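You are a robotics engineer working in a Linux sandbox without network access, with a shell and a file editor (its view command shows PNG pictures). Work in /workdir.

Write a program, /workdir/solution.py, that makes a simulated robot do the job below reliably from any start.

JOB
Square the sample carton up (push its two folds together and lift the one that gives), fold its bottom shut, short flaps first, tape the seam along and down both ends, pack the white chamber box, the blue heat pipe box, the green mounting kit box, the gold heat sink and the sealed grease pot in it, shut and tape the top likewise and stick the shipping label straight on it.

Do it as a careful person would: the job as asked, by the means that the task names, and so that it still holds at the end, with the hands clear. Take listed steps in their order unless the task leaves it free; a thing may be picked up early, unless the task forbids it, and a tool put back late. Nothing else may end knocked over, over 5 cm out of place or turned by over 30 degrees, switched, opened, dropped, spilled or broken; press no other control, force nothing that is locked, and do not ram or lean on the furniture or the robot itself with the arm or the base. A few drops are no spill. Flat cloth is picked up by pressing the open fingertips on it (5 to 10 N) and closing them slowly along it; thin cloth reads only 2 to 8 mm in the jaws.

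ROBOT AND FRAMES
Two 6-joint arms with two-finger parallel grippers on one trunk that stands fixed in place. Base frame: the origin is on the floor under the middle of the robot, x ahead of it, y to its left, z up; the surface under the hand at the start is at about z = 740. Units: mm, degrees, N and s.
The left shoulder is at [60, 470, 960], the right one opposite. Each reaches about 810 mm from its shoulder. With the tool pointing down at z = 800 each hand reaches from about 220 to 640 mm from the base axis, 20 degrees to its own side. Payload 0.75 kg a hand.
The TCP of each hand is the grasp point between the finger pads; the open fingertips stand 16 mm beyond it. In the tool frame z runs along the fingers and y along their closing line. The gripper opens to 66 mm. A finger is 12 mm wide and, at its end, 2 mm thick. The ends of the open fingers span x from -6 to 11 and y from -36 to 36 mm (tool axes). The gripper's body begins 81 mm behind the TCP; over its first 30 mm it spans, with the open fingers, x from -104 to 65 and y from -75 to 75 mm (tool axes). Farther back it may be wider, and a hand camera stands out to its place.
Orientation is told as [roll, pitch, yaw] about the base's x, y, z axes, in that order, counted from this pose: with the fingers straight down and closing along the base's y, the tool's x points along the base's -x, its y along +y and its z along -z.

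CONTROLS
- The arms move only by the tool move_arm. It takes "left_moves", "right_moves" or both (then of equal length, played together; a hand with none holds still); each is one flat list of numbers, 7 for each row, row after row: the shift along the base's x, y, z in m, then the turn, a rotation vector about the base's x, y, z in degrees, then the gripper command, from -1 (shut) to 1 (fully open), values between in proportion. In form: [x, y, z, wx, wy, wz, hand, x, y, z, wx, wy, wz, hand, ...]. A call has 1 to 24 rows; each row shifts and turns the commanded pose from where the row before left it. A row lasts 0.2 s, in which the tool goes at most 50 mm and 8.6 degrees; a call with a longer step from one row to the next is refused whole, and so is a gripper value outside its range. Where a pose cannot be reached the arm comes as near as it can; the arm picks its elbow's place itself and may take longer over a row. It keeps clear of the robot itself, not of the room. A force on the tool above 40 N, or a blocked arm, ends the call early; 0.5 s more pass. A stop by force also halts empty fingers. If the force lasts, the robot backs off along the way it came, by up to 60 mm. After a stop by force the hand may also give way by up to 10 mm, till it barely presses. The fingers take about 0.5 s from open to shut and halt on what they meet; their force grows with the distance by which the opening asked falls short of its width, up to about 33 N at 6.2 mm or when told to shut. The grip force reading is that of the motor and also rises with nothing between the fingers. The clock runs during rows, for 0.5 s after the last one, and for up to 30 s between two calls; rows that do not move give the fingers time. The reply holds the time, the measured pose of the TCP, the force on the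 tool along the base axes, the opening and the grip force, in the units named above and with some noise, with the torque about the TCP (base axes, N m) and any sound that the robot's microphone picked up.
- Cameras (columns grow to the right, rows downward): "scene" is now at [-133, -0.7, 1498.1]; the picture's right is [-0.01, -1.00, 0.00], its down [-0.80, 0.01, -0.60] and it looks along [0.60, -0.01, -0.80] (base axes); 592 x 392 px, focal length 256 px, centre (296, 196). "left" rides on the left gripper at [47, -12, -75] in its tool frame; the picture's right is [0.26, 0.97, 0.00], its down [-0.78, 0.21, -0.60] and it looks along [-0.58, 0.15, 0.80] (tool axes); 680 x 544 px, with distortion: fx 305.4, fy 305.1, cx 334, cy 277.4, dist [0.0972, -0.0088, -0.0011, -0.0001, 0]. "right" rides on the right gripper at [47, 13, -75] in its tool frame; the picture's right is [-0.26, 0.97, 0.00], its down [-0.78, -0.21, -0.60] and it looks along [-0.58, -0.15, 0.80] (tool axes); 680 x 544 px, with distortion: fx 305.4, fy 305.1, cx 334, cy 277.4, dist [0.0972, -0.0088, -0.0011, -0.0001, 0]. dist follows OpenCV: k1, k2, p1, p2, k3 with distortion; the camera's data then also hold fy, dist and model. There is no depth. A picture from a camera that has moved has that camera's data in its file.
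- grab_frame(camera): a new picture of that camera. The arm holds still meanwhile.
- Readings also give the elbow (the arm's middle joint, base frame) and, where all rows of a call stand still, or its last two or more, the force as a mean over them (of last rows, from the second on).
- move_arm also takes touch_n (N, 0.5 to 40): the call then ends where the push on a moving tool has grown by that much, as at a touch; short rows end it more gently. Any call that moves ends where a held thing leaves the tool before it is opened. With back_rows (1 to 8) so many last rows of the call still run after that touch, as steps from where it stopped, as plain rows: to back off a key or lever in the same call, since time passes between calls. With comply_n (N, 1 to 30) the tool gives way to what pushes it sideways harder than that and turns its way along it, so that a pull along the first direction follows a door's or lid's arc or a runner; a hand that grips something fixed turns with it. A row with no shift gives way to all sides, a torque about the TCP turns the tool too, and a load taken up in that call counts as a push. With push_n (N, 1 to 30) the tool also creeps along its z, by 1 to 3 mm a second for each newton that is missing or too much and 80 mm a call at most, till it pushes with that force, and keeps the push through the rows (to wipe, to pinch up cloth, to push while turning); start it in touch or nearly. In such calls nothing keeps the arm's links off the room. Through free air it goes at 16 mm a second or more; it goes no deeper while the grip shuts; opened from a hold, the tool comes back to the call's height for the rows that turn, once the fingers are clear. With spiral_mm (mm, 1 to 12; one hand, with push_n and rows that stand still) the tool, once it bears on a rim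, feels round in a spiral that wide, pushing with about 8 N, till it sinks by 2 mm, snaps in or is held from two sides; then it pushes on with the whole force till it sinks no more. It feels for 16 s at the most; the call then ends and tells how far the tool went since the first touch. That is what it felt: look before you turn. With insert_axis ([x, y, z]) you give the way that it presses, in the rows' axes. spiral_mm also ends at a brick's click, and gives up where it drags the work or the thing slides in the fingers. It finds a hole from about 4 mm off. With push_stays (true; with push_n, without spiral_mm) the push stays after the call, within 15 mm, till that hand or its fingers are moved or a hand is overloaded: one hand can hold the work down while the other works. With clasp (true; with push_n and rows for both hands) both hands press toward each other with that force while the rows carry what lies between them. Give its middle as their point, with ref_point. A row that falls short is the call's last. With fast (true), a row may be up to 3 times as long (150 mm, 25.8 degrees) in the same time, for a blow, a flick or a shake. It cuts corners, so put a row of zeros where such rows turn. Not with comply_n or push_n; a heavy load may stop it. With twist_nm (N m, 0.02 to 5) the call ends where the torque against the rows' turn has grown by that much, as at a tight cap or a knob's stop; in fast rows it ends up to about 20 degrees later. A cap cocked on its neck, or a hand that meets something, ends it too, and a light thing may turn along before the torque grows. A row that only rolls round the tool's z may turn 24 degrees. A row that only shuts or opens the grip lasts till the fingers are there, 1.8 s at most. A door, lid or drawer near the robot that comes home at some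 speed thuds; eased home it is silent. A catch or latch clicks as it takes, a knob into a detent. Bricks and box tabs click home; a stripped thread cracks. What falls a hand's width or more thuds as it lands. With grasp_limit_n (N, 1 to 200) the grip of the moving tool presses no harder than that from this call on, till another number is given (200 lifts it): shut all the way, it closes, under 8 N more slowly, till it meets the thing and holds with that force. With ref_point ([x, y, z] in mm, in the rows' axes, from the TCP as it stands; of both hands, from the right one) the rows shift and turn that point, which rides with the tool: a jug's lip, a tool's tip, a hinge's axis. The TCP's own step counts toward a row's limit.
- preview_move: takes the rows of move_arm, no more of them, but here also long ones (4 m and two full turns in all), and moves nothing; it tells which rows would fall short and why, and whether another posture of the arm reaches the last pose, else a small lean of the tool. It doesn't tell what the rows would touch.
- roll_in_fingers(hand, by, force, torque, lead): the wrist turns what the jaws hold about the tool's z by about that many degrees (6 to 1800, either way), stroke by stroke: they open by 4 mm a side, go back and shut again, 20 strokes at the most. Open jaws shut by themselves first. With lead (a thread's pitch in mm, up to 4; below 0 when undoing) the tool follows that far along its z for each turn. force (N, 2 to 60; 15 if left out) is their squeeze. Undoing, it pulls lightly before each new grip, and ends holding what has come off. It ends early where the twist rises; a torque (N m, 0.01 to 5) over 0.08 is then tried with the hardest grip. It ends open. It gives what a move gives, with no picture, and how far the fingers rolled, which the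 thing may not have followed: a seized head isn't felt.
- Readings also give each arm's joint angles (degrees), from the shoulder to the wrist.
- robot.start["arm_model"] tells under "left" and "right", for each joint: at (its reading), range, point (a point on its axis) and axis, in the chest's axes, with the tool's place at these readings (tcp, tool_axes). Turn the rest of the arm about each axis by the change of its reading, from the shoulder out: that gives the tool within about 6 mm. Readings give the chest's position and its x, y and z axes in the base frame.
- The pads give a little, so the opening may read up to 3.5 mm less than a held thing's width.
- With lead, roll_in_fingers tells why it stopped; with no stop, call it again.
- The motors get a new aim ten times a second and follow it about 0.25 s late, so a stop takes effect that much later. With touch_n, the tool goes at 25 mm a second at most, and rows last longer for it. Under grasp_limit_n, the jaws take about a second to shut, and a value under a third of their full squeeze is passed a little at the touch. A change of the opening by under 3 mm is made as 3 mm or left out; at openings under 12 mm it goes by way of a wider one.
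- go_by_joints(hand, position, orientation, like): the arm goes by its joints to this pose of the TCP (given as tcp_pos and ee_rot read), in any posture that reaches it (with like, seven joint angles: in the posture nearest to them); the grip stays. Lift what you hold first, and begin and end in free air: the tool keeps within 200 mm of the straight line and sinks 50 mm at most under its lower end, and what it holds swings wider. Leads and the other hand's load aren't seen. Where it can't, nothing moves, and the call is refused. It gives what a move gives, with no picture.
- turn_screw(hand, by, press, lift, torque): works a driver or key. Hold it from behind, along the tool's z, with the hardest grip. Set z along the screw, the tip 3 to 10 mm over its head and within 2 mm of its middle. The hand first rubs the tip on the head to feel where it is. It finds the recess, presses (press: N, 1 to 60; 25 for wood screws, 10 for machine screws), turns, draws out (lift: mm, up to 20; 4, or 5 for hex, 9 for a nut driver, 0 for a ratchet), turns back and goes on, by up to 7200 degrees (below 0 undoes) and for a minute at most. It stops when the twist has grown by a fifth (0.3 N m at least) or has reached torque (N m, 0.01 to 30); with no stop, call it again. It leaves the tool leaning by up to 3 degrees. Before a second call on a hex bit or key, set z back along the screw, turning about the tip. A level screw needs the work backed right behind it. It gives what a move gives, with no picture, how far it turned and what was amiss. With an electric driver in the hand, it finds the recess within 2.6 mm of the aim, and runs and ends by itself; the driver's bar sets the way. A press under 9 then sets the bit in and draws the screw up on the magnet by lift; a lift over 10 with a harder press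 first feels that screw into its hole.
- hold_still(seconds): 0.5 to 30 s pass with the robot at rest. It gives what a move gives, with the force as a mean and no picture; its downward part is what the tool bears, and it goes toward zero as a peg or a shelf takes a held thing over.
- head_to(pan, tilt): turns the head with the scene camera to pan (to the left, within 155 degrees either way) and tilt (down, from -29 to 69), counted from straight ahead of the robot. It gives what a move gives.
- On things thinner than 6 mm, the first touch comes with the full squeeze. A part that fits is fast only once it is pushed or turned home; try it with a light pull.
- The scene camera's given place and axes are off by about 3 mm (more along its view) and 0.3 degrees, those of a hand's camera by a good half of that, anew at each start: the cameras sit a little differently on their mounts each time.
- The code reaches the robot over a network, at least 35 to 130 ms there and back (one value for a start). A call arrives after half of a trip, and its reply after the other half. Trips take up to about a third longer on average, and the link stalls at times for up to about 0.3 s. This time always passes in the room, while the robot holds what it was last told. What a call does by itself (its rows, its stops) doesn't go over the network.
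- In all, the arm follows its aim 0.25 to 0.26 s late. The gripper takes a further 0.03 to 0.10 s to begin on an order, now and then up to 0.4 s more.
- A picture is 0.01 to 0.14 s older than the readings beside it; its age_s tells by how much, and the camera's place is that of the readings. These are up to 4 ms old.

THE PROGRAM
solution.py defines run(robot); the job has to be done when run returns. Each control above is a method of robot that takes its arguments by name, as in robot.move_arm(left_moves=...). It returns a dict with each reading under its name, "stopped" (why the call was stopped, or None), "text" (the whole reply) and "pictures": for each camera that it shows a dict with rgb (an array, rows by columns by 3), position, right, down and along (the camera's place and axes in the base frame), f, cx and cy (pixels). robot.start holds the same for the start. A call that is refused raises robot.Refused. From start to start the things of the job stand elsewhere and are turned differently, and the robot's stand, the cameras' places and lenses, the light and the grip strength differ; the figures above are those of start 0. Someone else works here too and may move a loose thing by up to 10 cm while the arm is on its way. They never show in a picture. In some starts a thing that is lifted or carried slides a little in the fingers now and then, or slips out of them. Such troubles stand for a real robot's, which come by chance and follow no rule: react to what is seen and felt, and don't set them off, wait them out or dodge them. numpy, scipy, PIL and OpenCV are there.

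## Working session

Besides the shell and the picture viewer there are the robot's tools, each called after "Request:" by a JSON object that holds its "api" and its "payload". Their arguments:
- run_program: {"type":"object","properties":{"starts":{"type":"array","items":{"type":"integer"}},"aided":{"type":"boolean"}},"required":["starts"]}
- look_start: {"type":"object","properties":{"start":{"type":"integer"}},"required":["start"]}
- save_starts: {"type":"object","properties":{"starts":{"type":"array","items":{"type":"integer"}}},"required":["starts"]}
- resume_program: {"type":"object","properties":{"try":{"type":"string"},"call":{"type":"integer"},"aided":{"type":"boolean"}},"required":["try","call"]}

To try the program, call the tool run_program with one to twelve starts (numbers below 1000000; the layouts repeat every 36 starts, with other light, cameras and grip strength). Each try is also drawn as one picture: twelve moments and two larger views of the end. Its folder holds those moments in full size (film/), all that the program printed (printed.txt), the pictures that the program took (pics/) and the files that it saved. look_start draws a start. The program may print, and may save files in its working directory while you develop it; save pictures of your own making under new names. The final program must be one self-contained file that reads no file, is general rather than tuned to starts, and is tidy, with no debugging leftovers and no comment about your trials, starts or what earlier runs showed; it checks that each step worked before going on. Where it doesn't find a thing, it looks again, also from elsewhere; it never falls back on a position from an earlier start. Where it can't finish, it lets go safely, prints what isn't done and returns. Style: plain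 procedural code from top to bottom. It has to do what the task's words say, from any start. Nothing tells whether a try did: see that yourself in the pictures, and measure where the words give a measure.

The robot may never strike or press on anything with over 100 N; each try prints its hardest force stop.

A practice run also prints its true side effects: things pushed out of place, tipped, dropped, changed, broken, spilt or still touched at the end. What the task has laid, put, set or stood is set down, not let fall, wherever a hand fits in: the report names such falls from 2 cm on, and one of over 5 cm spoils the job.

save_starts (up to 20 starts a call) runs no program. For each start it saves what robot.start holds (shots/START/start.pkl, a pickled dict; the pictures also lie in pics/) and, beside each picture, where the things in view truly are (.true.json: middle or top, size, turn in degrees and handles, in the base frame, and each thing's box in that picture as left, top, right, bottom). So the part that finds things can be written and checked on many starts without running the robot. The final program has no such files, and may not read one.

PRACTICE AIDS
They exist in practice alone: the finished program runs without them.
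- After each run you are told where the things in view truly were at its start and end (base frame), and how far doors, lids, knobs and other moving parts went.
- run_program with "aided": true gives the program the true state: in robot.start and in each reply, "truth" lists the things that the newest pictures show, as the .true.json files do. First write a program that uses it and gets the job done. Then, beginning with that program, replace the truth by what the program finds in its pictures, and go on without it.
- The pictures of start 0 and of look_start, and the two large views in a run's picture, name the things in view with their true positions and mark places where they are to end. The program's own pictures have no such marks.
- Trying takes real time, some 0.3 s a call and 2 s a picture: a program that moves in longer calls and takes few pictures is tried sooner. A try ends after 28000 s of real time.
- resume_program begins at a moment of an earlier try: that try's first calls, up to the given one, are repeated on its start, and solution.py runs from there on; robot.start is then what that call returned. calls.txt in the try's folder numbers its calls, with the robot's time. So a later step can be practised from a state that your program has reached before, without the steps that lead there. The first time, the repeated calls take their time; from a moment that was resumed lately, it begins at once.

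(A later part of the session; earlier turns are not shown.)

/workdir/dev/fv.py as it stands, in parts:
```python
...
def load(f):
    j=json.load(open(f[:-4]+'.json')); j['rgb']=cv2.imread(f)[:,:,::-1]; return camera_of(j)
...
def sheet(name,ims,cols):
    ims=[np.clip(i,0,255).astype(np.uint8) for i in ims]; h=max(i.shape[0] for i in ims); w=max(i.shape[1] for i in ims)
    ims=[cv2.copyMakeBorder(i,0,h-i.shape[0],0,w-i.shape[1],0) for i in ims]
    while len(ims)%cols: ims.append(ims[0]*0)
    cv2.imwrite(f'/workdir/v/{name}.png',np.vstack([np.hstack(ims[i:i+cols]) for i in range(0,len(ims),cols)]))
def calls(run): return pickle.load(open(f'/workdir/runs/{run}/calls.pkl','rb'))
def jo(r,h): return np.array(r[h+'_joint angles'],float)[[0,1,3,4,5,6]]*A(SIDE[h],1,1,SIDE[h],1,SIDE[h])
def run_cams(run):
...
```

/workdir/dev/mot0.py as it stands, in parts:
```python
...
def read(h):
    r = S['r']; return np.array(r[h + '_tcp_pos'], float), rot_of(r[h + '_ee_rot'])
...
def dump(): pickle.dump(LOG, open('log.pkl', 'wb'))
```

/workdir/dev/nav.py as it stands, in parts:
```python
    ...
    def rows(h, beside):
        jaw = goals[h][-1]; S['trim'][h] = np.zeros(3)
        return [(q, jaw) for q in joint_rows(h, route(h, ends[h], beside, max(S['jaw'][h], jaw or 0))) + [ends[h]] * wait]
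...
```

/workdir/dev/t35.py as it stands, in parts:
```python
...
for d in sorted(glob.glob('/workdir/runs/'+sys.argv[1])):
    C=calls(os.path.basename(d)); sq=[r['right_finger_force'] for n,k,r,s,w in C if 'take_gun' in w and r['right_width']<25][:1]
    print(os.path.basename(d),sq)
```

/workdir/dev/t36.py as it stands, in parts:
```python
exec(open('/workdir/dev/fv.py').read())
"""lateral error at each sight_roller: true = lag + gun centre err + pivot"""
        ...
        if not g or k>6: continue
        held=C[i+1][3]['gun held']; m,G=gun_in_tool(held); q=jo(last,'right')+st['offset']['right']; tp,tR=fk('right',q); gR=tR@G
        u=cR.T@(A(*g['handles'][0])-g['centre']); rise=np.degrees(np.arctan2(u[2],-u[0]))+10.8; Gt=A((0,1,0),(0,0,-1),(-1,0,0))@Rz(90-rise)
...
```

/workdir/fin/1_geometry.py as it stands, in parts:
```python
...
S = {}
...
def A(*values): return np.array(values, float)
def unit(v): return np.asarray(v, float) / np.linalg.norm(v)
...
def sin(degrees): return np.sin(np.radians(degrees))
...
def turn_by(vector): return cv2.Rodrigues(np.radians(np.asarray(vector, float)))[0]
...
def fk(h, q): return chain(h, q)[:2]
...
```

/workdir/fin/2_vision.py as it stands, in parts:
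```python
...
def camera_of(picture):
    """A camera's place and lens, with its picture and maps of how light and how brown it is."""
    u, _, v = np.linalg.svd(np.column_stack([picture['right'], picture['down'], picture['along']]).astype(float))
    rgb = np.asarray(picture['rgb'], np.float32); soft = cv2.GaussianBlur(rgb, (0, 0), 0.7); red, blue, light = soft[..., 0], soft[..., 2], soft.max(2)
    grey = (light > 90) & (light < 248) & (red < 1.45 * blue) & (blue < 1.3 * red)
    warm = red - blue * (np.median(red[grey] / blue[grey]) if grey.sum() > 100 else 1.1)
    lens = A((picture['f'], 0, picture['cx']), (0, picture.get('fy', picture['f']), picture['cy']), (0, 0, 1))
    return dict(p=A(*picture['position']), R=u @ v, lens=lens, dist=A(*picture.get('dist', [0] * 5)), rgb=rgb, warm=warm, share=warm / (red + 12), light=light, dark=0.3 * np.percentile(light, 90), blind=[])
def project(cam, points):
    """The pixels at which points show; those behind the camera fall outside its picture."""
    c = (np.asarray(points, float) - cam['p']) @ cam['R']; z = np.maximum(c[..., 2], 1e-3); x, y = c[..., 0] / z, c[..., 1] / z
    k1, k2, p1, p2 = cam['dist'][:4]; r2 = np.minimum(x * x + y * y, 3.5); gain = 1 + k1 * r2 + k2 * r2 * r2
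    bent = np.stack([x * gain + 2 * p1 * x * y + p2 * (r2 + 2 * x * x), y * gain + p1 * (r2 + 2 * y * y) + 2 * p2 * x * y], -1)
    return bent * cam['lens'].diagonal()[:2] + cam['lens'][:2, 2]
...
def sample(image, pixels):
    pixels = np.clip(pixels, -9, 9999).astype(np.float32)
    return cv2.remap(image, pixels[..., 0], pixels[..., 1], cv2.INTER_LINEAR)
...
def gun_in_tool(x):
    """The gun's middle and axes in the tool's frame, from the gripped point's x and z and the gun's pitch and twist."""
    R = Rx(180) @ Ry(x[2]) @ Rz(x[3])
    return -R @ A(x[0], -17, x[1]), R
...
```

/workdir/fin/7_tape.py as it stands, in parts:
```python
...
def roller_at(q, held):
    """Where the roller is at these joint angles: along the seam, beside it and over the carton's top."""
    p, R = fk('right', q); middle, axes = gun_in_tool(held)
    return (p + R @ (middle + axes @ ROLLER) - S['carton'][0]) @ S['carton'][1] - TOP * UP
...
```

View /workdir/runs/038_start19/film.png

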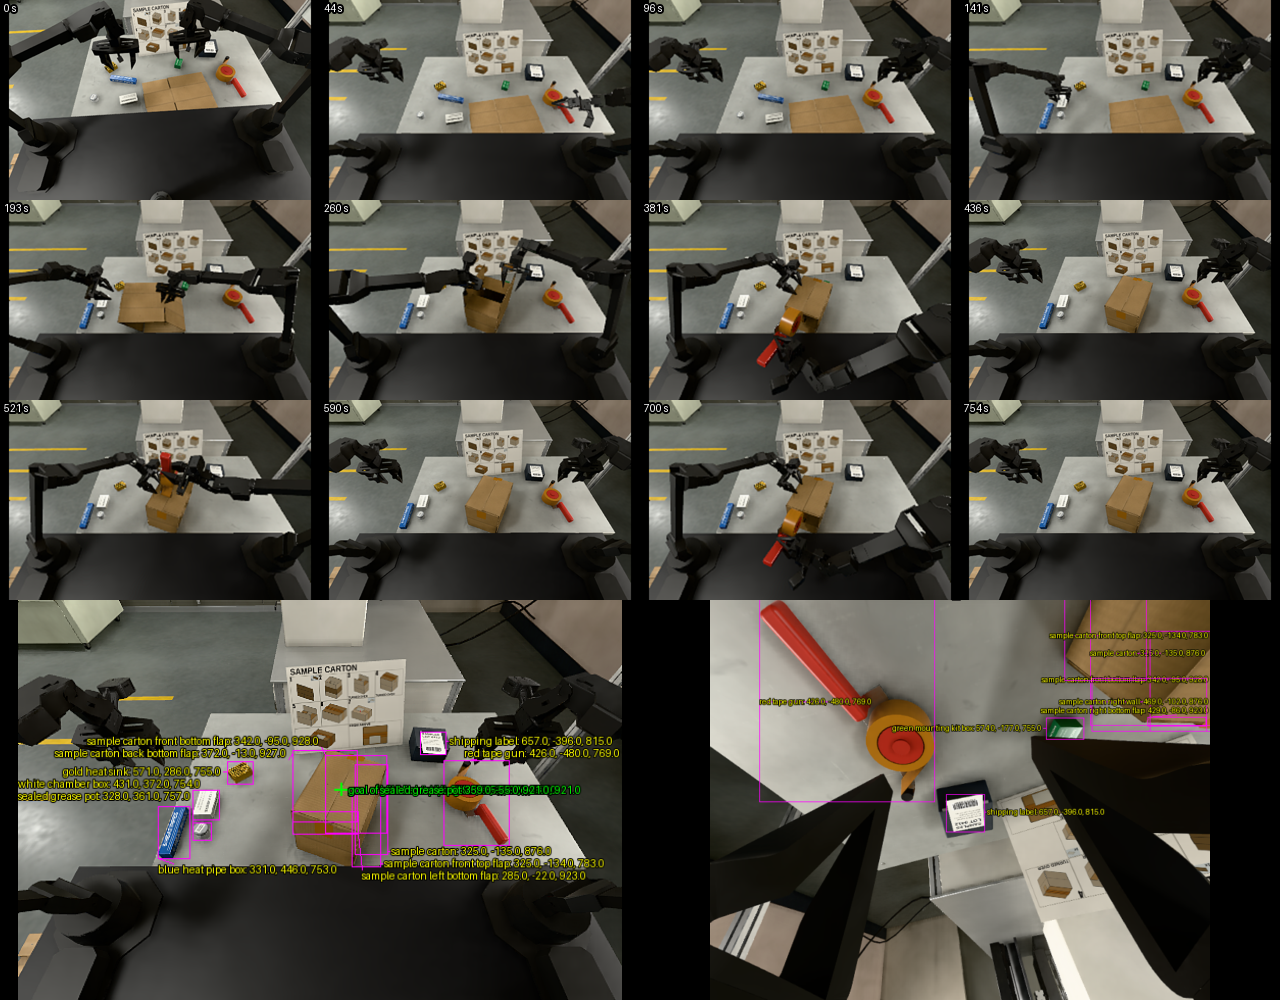

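```bash
cd /workdir && cat > dev/t37.py <<'E'
exec(open('/workdir/dev/fv.py').read())
out=[]
for d in sorted(glob.glob('/workdir/runs/03[0468]_start*')):
    run=d.split('/')[-1]
    try: C=calls(run)
    except: continue
    ts=[(c[2].get('time_s',-9),i) for i,c in enumerate(C) if 'time_s' in c[2] and 'right_width' in c[2]]
    for f in sorted(glob.glob(d+'/film/*.png')):
        t=float(re.search(r'_(\d+)s',f)[1]); tt,i=min(ts,key=lambda v:abs(v[0]-t)); st=C[i][3]
        if st['gun held'] is None or abs(tt-t)>6: continue
        S['carton']=st['carton']; r=roller_at(jo(C[i][2],'right')+st['offset']['right'],st['gun held'])
        if abs(r[1])<30 and r[2]<60: out.append((f,run,i,t,tt,r))
out.sort(key=lambda o:-o[5][0]); pickle.dump(out,open('/tmp/films.pkl','wb')); ims=[]
for f,run,i,t,tt,r in out:
    print(run,i,t,tt,r.round(),end=' | ')
    im=cv2.imread(f); im=cv2.resize(im[50:230,210:390],None,fx=1.7,fy=1.7,interpolation=cv2.INTER_CUBIC); cv2.putText(im,f'{run[1:3]}/{run[9:]} {r[0]:.0f} {r[2]:.0f}',(2,14),0,.5,(0,255,0),1); ims.append(im)
print(cv2.imread(f).shape); sheet('s',ims[:20],5)
E
python3 dev/t37.py
```

```text
030_start22 365 788.0 788.0 [164.  -3. -26.] | 038_start8 299 558.0 558.3 [163.  -2. -28.] | 030_start5 350 760.0 759.8 [162.  -2. -27.] | 030_start3 287 607.0 607.2 [161.  -4. -78.] | 038_start1 309 561.0 561.1 [161.  -3. -29.] | 030_start4 321 709.0 709.2 [158.  -5. -77.] | 034_start13 150 298.0 297.6 [158.  -8. -70.] | 038_start18 218 401.0 400.8 [135.  -2. -63.] | 034_start9 196 382.0 381.9 [126.  -6. -61.] | 034_start9 395 774.0 773.7 [122.  -8. -58.] | 034_start1 218 406.0 406.4 [120.  -8.   7.] | 036_start0 453 911.0 911.2 [119. -11. -64.] | 038_start18 494 926.0 926.1 [116.  -4. -19.] | 030_start5 297 649.0 649.4 [115.  -6. -12.] | 030_start22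 313 677.0 677.1 [111.  -5. -13.] | 030_start0 165 346.0 346.0 [111.  -6. -14.] | 034_start13 235 444.0 443.7 [111.  -9.  12.] | 038_start27 180 350.0 349.6 [108.  -3.  19.] | 038_start11 591 1097.0 1096.8 [107.  -3.  32.] | 030_start0 219 463.0 463.2 [105.  -4.  11.] | 036_start12 216 395.0 395.2 [75. -1. 16.] | 038_start12 216 394.0 394.1 [74.  0.  9.] | 030_start4 170 358.0 357.6 [-22.   1.   3.] | 038_start19 281 521.0 520.8 [-32.   5.  11.] | 036_start1 291 552.0 552.4 [-32.  -2.   5.] | 036_start14 224 407.0 406.6 [-36.  -2.   1.] | 036_start14 298 545.0 544.5 [-111.    6.  -40.] | 038_start19 388 700.0 700.3 [-122.    0.  -12.] | 038_start31 349 648.0 647.6 [-123.   -1.  -39.] | 038_start31 214 396.0 396.2 [-124.   -0.  -38.] | 036_start31 363 728.0 727.9 [-126.    7.   -5.] | 038_start27 371 745.0 745.1 [-127.   -0.  -16.] | 036_start27 184 369.0 368.8 [-131.    4.  -18.] | 038_start19 204 381.0 380.5 [-136.   -4.  -11.] | 036_start20 436 880.0 880.0 [-137.    5.  -20.] | 036_start31 181 352.0 351.9 [-137.   -7.  -21.] | 036_start13 257 490.0 490.1 [-139.    6.   45.] | 036_start14 474 900.0 899.8 [-151.    7.   40.] | 038_start16 293 519.0 518.9 [-160.   -1.   35.] | 038_start16 491 902.0 901.9 [-161.   -3.   24.] | 030_start8 203 418.0 417.9 [-179.   -4.   30.] | 034_start0 198 404.0 403.7 [-179.    6.   31.] | (400, 640, 3)
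```

View /workdir/v/s.png

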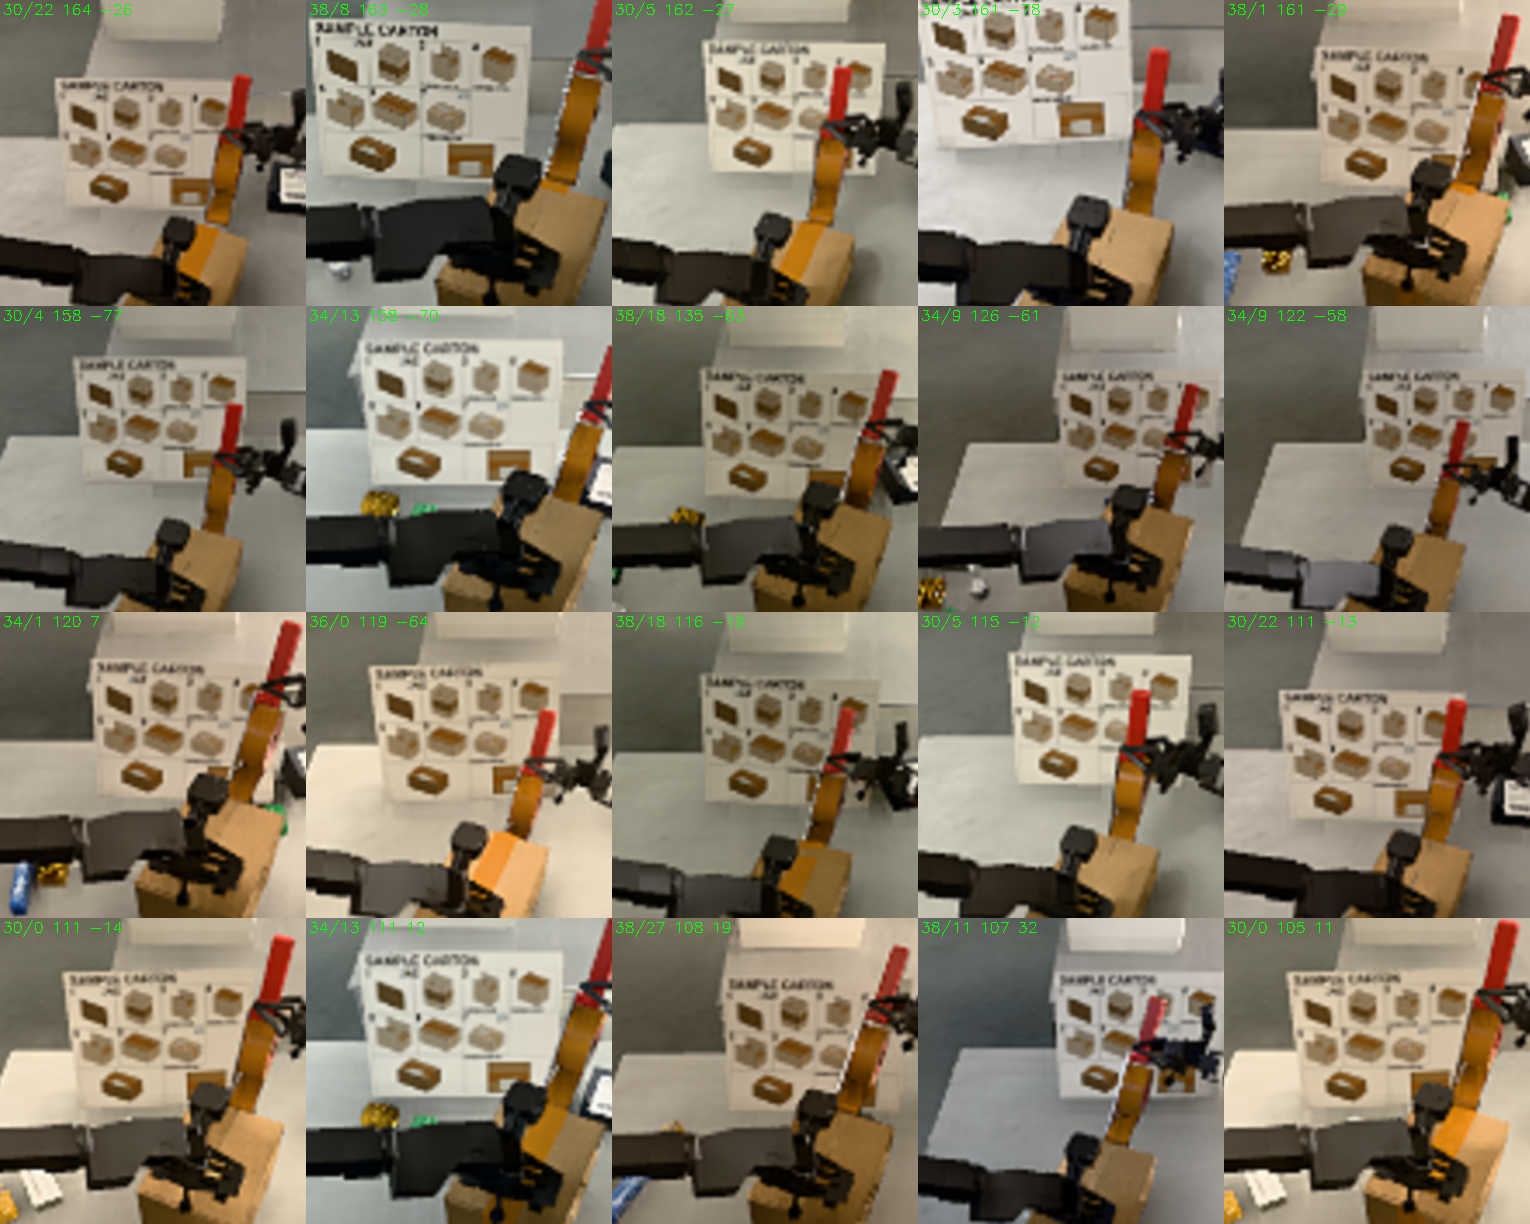

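```bash
cd /workdir && cat > dev/t38.py <<'E'
exec(open('/workdir/dev/fv.py').read())
out=pickle.load(open('/tmp/films.pkl','rb')); data=[]; cache={}
for f,run,i,t,tt,r in out:
    C=calls(run); d=f'/workdir/runs/{run}'
    if run not in cache:
        a=cv2.imread(sorted(glob.glob(d+'/film/00*'))[0],0); b=cv2.imread(d+'/pics/000_scene.png',0)
        o=cv2.SIFT_create(); (k1,d1),(k2,d2)=o.detectAndCompute(a,None),o.detectAndCompute(b,None)
        m=[x for x,y in cv2.BFMatcher().knnMatch(d1,d2,2) if x.distance<.7*y.distance]
        M,inl=cv2.estimateAffinePartial2D(np.float32([k1[x.queryIdx].pt for x in m]),np.float32([k2[x.trainIdx].pt for x in m]),ransacReprojThreshold=1)
        cache[run]=M,run_cams(run); 
    M,cams=cache[run]; idx=[j for j,c in enumerate(C) if c[0]=='grab_frame']
    cam=[c for c,j in zip(cams,idx) if j<i and c['name']=='scene'][-1]
    im=cv2.warpAffine(cv2.imread(f),M,(592,392),flags=cv2.INTER_CUBIC)[:,:,::-1].astype(np.float32)
    new=camera_of(dict(rgb=im,position=cam['p'],right=cam['R'][:,0],down=cam['R'][:,1],along=cam['R'][:,2],f=cam['lens'][0,0],cx=cam['lens'][0,2],cy=cam['lens'][1,2]))
    name,kw,rep,st,who=C[i]; T={t['name']:t for t in rep.get('truth',[])}
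    data.append((run,i,new,st,jo(rep,'right')+st['offset']['right'],T,r))
print(M.round(3).tolist()); pickle.dump(data,open('/tmp/gunframes.pkl','wb'))
E
timeout 550 python3 dev/t38.py
cat > dev/t39.py <<'E'
exec(open('/workdir/dev/fv.py').read())
data=pickle.load(open('/tmp/gunframes.pkl','rb')); ims=[]
for run,i,cam,st,q,T,r in data:
    p,R=fk('right',q); m,G=gun_in_tool(st['gun held']); c=p+R@(m+G@A(33,8,0)); cp,cR,_=st['carton']; y=cR[:,1]; u=unit(np.cross(c-cam['p'],y))
    a,b=np.meshgrid(np.arange(-170,171,1.5),np.arange(-90,91,1.5),indexing='ij'); px=project(cam,c+a[...,None]*u+b[...,None]*y)
    im=sample(cam['rgb'],px)[:,:,::-1].copy(); im[113,::2]=(0,255,0); im[::6,60]=(0,255,0); cv2.putText(im,f'{r[0]:.0f} {r[2]:.0f}',(2,14),0,.45,(0,255,0),1); ims.append(im)
sheet('s',ims,11)
E
python3 dev/t39.py
```

```text
bash: 13650 Killed                     timeout 550 python3 dev/t38.py
Traceback (most recent call last):
  File "/workdir/dev/t39.py", line 2, in <module>
    data=pickle.load(open('/tmp/gunframes.pkl','rb')); ims=[]
                     ~~~~^^^^^^^^^^^^^^^^^^^^^^^^^^^
FileNotFoundError: [Errno 2] No such file or directory: '/tmp/gunframes.pkl'
```

View /workdir/v/s.png

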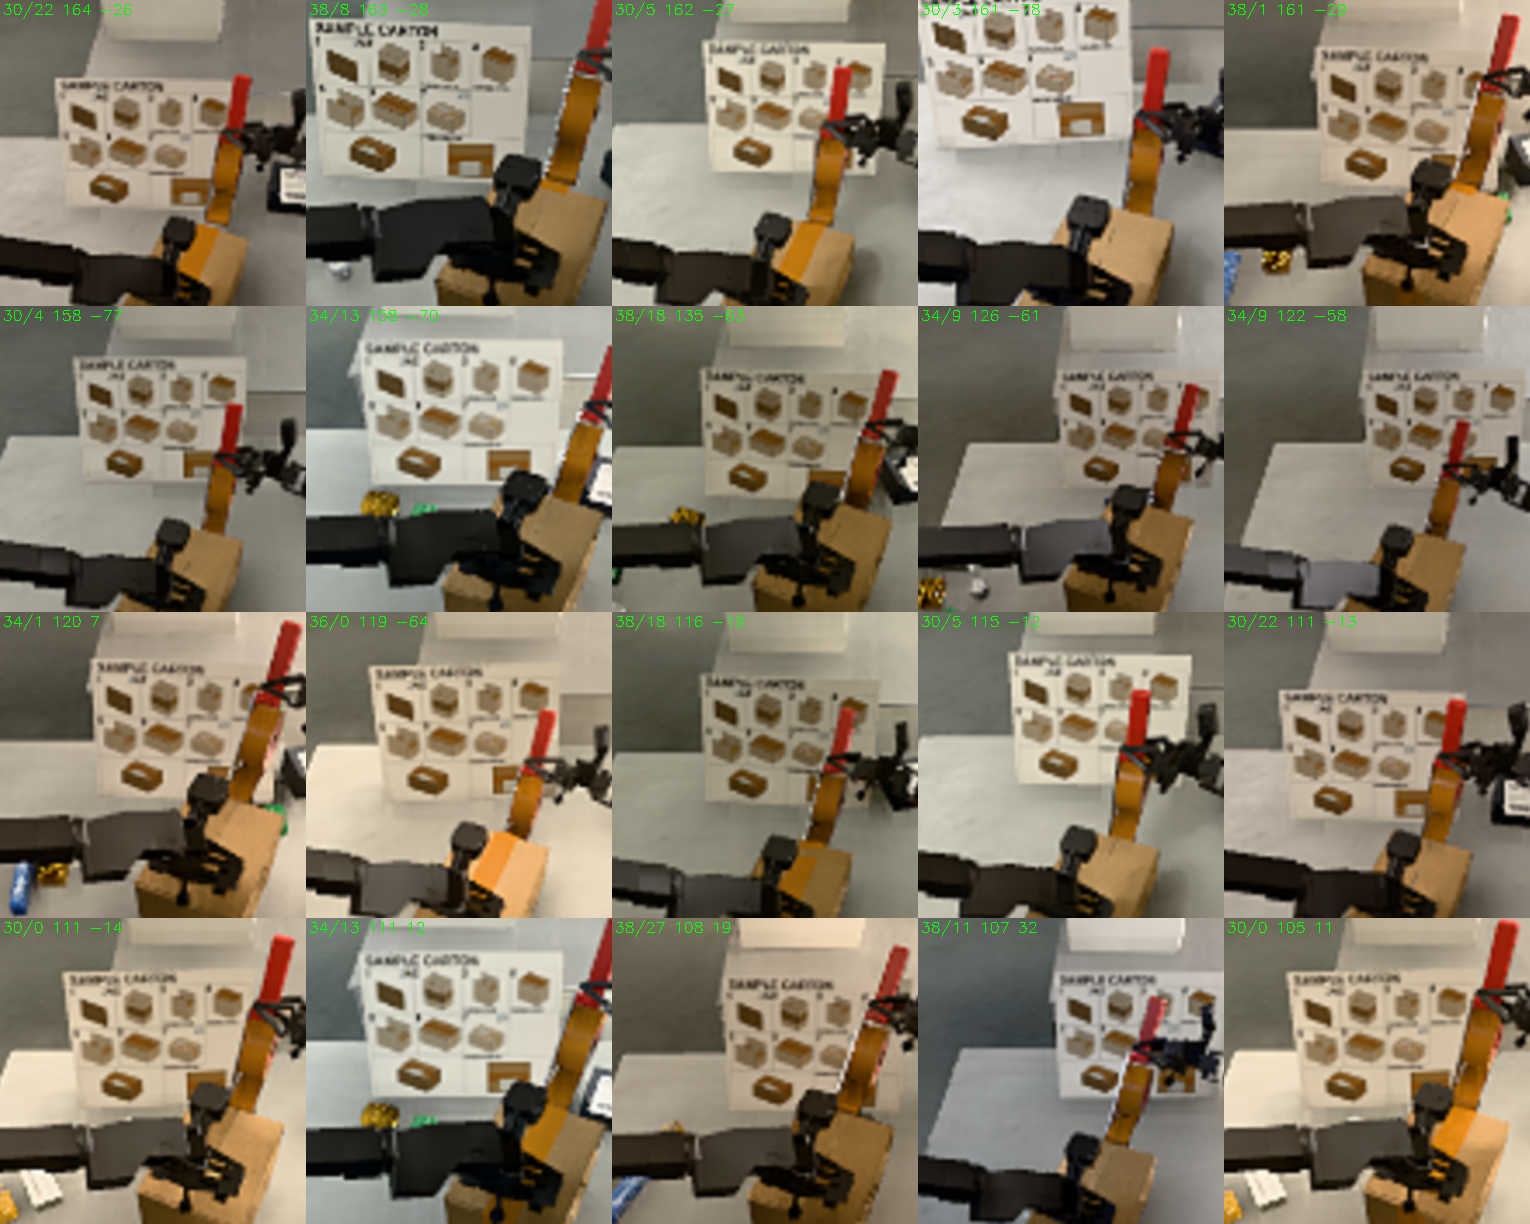

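```bash
cd /workdir && python3 - <<'E'
s=open('dev/t38.py').read()
s=s.replace("cache[run]=M,run_cams(run); ","cache[run]=M")
s=s.replace("""M,cams=cache[run]; idx=[j for j,c in enumerate(C) if c[0]=='grab_frame']
    cam=[c for c,j in zip(cams,idx) if j<i and c['name']=='scene'][-1]""","""M=cache[run]; idx=[j for j,c in enumerate(C) if c[0]=='grab_frame']
    fs=[g for g in sorted(glob.glob(d+'/pics/*.png')) if not g.split('/')[-1].startswith('000')]; fs=fs[len(fs)-len(idx):]
    prev=[g for g,j in zip(fs,idx) if j<i and g.endswith('scene.png')][-1]; cam=load(prev); fix=C[i][3]['fix']['scene']; cam=dict(cam,p=cam['p']+cam['R']@fix[:3],R=cam['R']@turn_by(fix[3:]))""")
s=s.replace("data.append((run,i,new,","new={k:v for k,v in new.items() if k not in ('warm',)}; data.append((run,i,new,")
open('dev/t38.py','w').write(s)
E
timeout 200 python3 dev/t38.py && python3 dev/t39.py
```

```text
[[0.98, 0.0, -17.668], [-0.0, 0.98, 0.061]]
```

View /workdir/v/s.png

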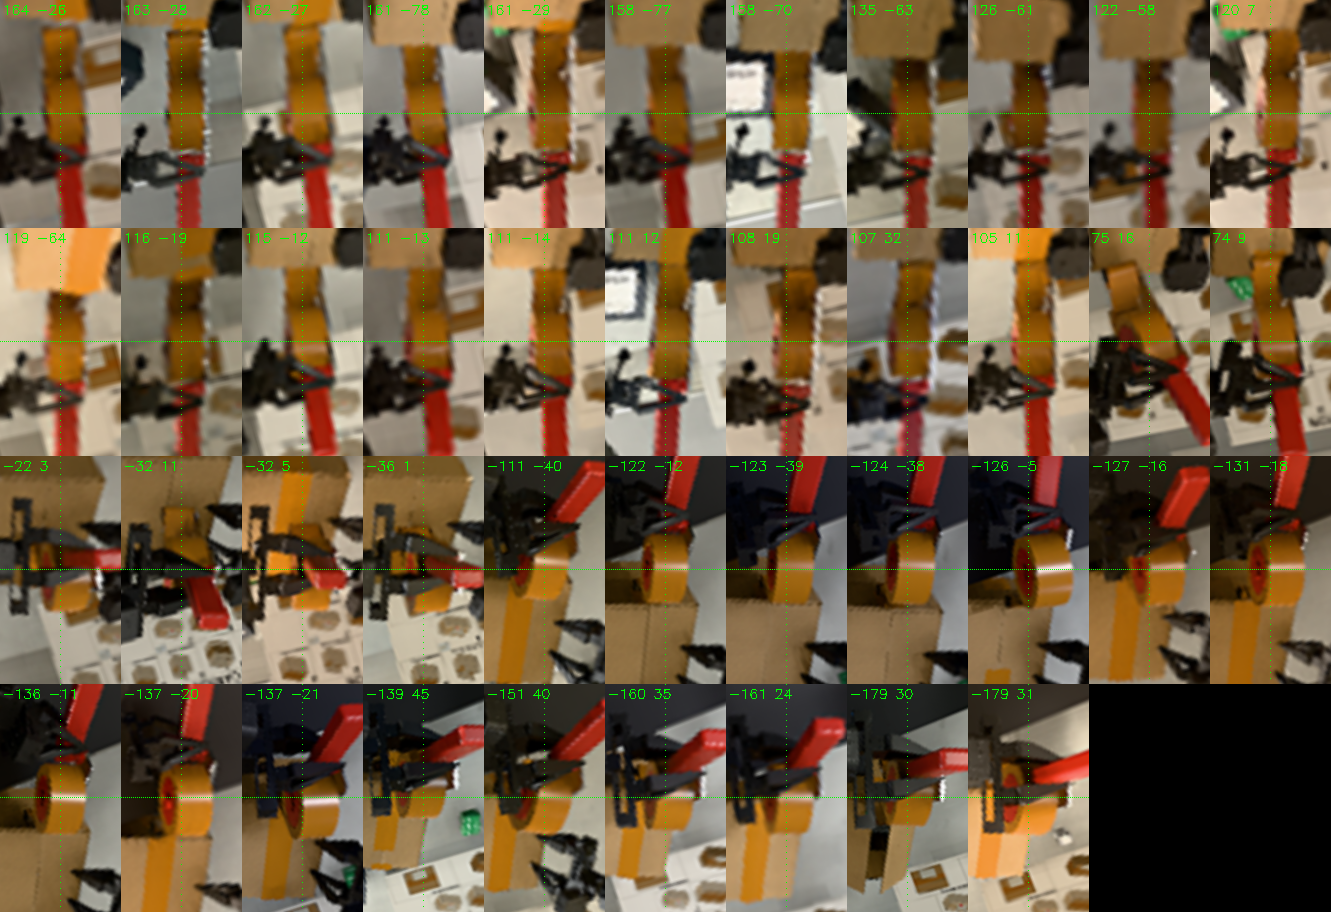

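```bash
cd /workdir && cat >> fin/2_vision.py <<'E'
def find_strip(cam, middle, across, radius):
    """How far along across a roll or strip of tape, seen nearly edge-on, lies from middle, and how clearly it shows."""
    sight = unit(middle - cam['p']); along = unit(np.cross(sight, across)); offsets = np.arange(-80, 81)
    share = sample(cam['share'], project(cam, middle + np.arange(-12, 13, 4)[:, None, None] * along + offsets[:, None] * across))
    orange = np.median(np.clip((share - 0.35) / 0.3, 0, 1), axis=0)
    beyond = np.abs(offsets[:, None] - offsets[35:-35]) - 24 - radius * abs(sight @ across)
    weight = np.where(np.abs(beyond) < 12, np.sin(-beyond * np.pi / 12), 0)
    score = orange @ weight / np.maximum(weight, 0).sum(0)
    return offsets[35 + score.argmax()], score.max()
E
cat > dev/t40.py <<'E'
exec(open('/workdir/dev/fv.py').read())
data=pickle.load(open('/tmp/gunframes.pkl','rb')); rows=[]
for run,i,cam,st,q,T,r in data:
    g=T.get('red tape gun'); c=T.get('sample carton')
    if not g or -100<r[0]<0 or (r[0]<0 and r[2]>0): continue
    p,R=fk('right',q); m,G=gun_in_tool(st['gun held']); cp,cR,_=st['carton']; y=cR[:,1]
    u=cR.T@(A(*g['handles'][0])-g['centre']); yc=(A(*g['centre'])-cp)@y; s=f'{run[1:3]}/{run[9:]:3} {r[0]:.0f},{r[2]:.0f} '; row=[]
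    for pt,rad in ((A(33,8,0),54),(A(100,20,0),0),(A(120,-10,0),0)):
        w=p+R@(m+G@pt); o,sc=find_strip(cam,w,y,rad); t=yc-pt[0]/94*u[1]; me=(w-cp)@y+o; s+=f'| t{t:.0f} e{me-t:.0f} s{sc:.2f} '; row.append(me-t)
    print(s); rows.append(row) if r[0]>0 else 0
print(np.median(rows,0),np.std(rows,0))
E
python3 dev/t40.py
```

```text
30/22  164,-26 | t3 e3 s0.62 | t3 e1 s0.95 | t2 e-2 s0.96 
38/8   163,-28 | t7 e-8 s0.49 | t8 e-1 s0.96 | t8 e-5 s0.98 
30/5   162,-27 | t5 e-1 s0.76 | t4 e7 s0.94 | t4 e-1 s0.97 
30/3   161,-78 | t3 e-6 s0.50 | t2 e-2 s0.96 | t2 e-6 s0.97 
38/1   161,-29 | t7 e-7 s0.49 | t7 e-1 s0.82 | t7 e-1 s0.99 
30/4   158,-77 | t3 e-1 s0.58 | t5 e0 s0.95 | t5 e-6 s0.95 
34/13  158,-70 | t-5 e9 s0.50 | t-1 e4 s0.94 | t-0 e-1 s0.92 
38/18  135,-63 | t10 e-6 s0.89 | t8 e-3 s0.95 | t8 e8 s0.27 
34/9   126,-61 | t-6 e-3 s0.83 | t-5 e4 s0.51 | t-5 e15 s0.28 
34/9   122,-58 | t-6 e-5 s0.48 | t-4 e3 s0.58 | t-4 e-44 s0.18 
34/1   120,7 | t4 e-6 s0.48 | t7 e-1 s0.81 | t8 e-0 s0.92 
36/0   119,-64 | t-5 e-5 s0.49 | t-2 e2 s0.85 | t-2 e22 s0.69 
38/18  116,-19 | t6 e6 s0.51 | t6 e-4 s0.95 | t6 e-8 s0.94 
30/5   115,-12 | t-1 e-1 s0.51 | t0 e3 s0.88 | t0 e-1 s0.97 
30/22  111,-13 | t-0 e1 s0.84 | t0 e4 s0.69 | t1 e2 s0.95 
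30/0   111,-14 | t2 e-4 s0.50 | t5 e-0 s0.83 | t6 e-1 s0.98 
34/13  111,12 | t-4 e-2 s0.49 | t1 e1 s0.82 | t3 e-1 s0.94 
38/27  108,19 | t5 e-4 s0.49 | t9 e3 s0.49 | t10 e-0 s0.57 
38/11  107,32 | t-0 e-10 s0.48 | t2 e2 s0.96 | t2 e-1 s0.97 
30/0   105,11 | t3 e-0 s0.67 | t5 e-2 s0.88 | t6 e-1 s0.97 
36/12  75,16 | t-8 e12 s0.48 | t-30 e-0 s0.49 | t-37 e10 s0.50 
38/12  74,9 | t3 e3 s0.81 | t3 e16 s0.51 | t3 e-3 s0.87 
36/14  -111,-40 | t-3 e5 s0.90 | t-11 e47 s0.28 | t-14 e62 s0.37 
38/19  -122,-12 | t3 e-47 s0.51 | t2 e27 s0.20 | t2 e39 s0.23 
38/31  -123,-39 | t3 e-1 s0.58 | t3 e32 s0.26 | t3 e30 s0.32 
38/31  -124,-38 | t2 e-45 s0.57 | t0 e-16 s0.36 | t-0 e24 s0.23 
36/31  -126,-5 | t22 e3 s0.52 | t29 e-16 s0.26 | t31 e22 s0.41 
38/27  -127,-16 | t7 e-9 s0.50 | t8 e37 s0.49 | t8 e-18 s0.22 
36/27  -131,-18 | t8 e-43 s0.65 | t7 e23 s0.30 | t7 e40 s0.49 
38/19  -136,-11 | t-0 e-47 s0.52 | t-3 e13 s0.27 | t-4 e41 s0.29 
36/20  -137,-20 | t9 e-0 s0.58 | t10 e-47 s0.24 | t10 e32 s0.48 
36/31  -137,-21 | t2 e-49 s0.86 | t2 e-23 s0.36 | t2 e-4 s0.78 
[-2.6  1.  -1.1] [ 5.3  4.1 11.6]
```

```bash
cd /workdir && grep -n "held" runs/038_start18/log.txt | sed -n '12,14p;23,25p;34,36p' | cut -c1-80; python3 dev/gl.py 038_start18 409 424 | cut -c1-120; echo; python3 dev/gl.py 038_start18 495 508 | cut -c1-120; echo; grep -E "^(3[3-9]|[5-9])[0-9]? |cal " runs/038_start23/log.txt | cut -c1-220 | head -20; echo; sed -n '/== steer/,$p' runs/038_start13/log.txt | cut -c1-170
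```

```text
102:406 held [-58 -11 -8 -1.6] 0.13 22 err(e a z) [-3 -14 -7]
103:425 held [-60 -10 -8 4] 0.23 22 err(e a z) [-1 -13 -6]
104:430 held [-60 -10 -6 -0] 0.06 22 err(e a z) [2 -7 -8]
124:500 held [-58 -8 -7 9] 0.2 24 err(e a z) [-1 -10 -6]
125:505 held [-57 -8 -5 -1.1] 0.1 22 err(e a z) [0 -4 -6]
127:507 held [-58 -8 -5 0.2] 0.06 22 err(e a z) [5 -1 -6]
147:578 held [-58 -8 -5 8] 0.13 23 err(e a z) [4 -9 -6]
148:583 held [-58 -8 -2.2 -0.8] 0.05 22 err(e a z) [0 -3 -7]
149:585 held [-58 -8 -3 -0.3] 0.06 22 err(e a z) [4 -1 -7]
409 cmd [140 0 -62] 128 bel [137 -1 -64] 128 true [139 13 -54] 129 piv 1 y2 t93 c[0 3] T -0.14 21.7 
410 cmd [136 0 -60] 128 bel [134 0 -60] 128 true [136 11 -52] 129 piv 0 y2 t93 c[0 3] T -0.14 21.7 
411 cmd [132 0 -57] 128 bel [132 -1 -59] 128 true [133 13 -51] 129 piv 1 y1 t94 c[0 3] T -0.14 21.7 
412 cmd [128 0 -55] 128 bel [129 -1 -57] 128 true [130 10 -48] 128 piv 0 y1 t94 c[0 3] T -0.27 21.7 
413 cmd [124 0 -53] 128 bel [128 -1 -55] 127 true [131 12 -48] 127 piv 1 y1 t94 c[0 3] T -0.36 21.7 
414 cmd [120 0 -51] 128 bel [127 -2 -54] 127 true [130 11 -46] 127 piv 1 y-0 t94 c[0 3] T -0.41 21.7 
415 cmd [109 0 -40] 133 bel [122 -2 -47] 130 true [129 10 -45] 129 piv 1 y-1 t93 c[0 3] T -0.92 22.0  rip
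416 cmd [99 0 -28] 138 bel [115 -1 -36] 135 true [129 11 -45] 129 piv 2 y-2 t93 c[0 3] T -1.11 23.0 
417 cmd [99 0 -28] 138 bel [114 -1 -36] 135 true [129 11 -45] 129 piv 2 y-2 t93 c[0 3] T -1.07 23.0 
418 cmd [99 0 -19] 138 bel [112 -3 -28] 135 true [129 10 -40] 128 piv 2 y-1 t93 c[0 3] T -1.00 23.4 
419 cmd [99 0 -10] 138 bel [112 -3 -18] 135 true [129 10 -33] 128 piv 2 y-1 t93 c[0 3] T -0.90 23.4  rip
420 cmd [99 0 0] 138 bel [112 -3 -10] 135 true [130 10 -24] 128 piv 2 y-1 t93 c[0 3] T -0.95 23.4 
421 cmd [99 0 9] 138 bel [112 -3 0] 135 true [130 9 -15] 127 piv 1 y-1 t93 c[0 3] T -0.91 23.4  rip
422 cmd [99 0 19] 138 bel [112 -4 8] 135 true [130 9 -7] 127 piv 1 y-1 t92 c[0 3] T -0.92 23.4 
423 cmd [99 0 24] 138 bel [108 -2 23] 137 true [125 9 8] 130 piv 1 y-1 t93 c[0 3] T -0.64 23.4  rip
424 cmd [99 0 28] 138 bel [98 -1 28] 138 true [105 13 24] 135 piv 1 y-0 t93 c[0 3] T -0.13 22.1 

495 cmd [103 0 -11] 138 bel [116 -4 -19] 135 true [129 5 -34] 128 piv 0 y1 t92 c[2 1] T -0.81 23.3  rip
496 cmd [103 0 -1] 138 bel [116 -4 -10] 135 true [131 6 -26] 128 piv 1 y1 t92 c[2 1] T -0.77 23.4 
497 cmd [99 0 14] 140 bel [115 -3 4] 137 true [130 4 -14] 129 piv 0 y1 t92 c[2 1] T -0.97 23.7  rip
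498 cmd [99 0 24] 140 bel [115 -4 13] 137 true [131 5 -6] 128 piv 0 y1 t92 c[2 1] T -0.95 23.7 
499 cmd [99 0 29] 140 bel [108 -2 30] 139 true [123 5 11] 132 piv 0 y1 t92 c[2 1] T -0.25 23.7  rip
501 cmd [78 0 -4] 94 bel [78 2 7] 95 true [72 15 14] 96 piv 3 y-25 t93 c[2 1] T 0.15 21.7 
506 cmd [-24 0 -12] 68 bel [-17 6 5] 66 true [-24 7 11] 67 piv 2 y3 t90 c[2 1] T -0.31 21.7  snap, rip, rip, rip, rip
508 cmd [-125 0 -19] 39 bel [-116 4 -1] 37 true [-119 3 10] 35 piv 2 y2 t90 c[2 1] T -0.71 22.0  rip, rip

61 TEXT right hand out of reach, approached as far as the arm can: row 17 (row 17: the arm would meet the robot's body; short by 4.0 mm and 5.0 degrees) travel_alone<travel<view
62 TEXT right hand out of reach, approached as far as the arm can: row 1 (row 1: the arm would meet the robot's body; short by 3.0 mm and 3.0 degrees) travel_alone<travel<view
62 TROUBLE a pose was out of reach @ play<travel_alone<travel<view<calibrate<survey
92 TEXT right hand out of reach, approached as far as the arm can: row 17 (row 17: the arm would meet the robot's body; short by 5.0 mm and 6.0 degrees) travel_alone<travel<view
94 STOP stopped (right hand): the arm was blocked (arm near the robot's body); the  jump<travel<view
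94 TROUBLE stopped (right hand): the arm was blocked (arm near the robot's body); the commanded pose is now the measured one @ jump<travel<view<calibrate<survey
99 GAVE UP

123 == steer 224 cpu 33
124 carton [365 47 -86 88] [-3 2] 0.86 err [11 -1 1] -1 [-1.5 -1.5 82 93]
132 carton [345 -52 -24 91] [-1 2] 0.77 err [5 3 1] 1 [1.4 1.4 82 91]
132 == fold_long 243 cpu 34
134 STOP stopped in row 13 (left hand): the arm was blocked (hand on something outsi fold_long<_run_code<_run_module_as_main
141 fit [351 -117 -33 89 52 52] 0.28
143 fit [391 -130 -51 89 50 41] 0.32
145 fit [393 -129 -51 90 51 44] 0.32
147 fit [392 -129 -50 89 51 42] 0.3
147 TROUBLE the carton does not look as it should @ see_carton<release_long<fold_long
155 fit [315 -130 -56 90 40 52] 0.41
157 fit [313 -131 -57 91 44 52] 0.39
159 fit [314 -132 -57 92 46 53] 0.39
161 fit [352 -121 -35 89 52 56] 0.26
161 TROUBLE the carton does not look as it should @ see_carton<release_long<fold_long
163 GAVE UP
```

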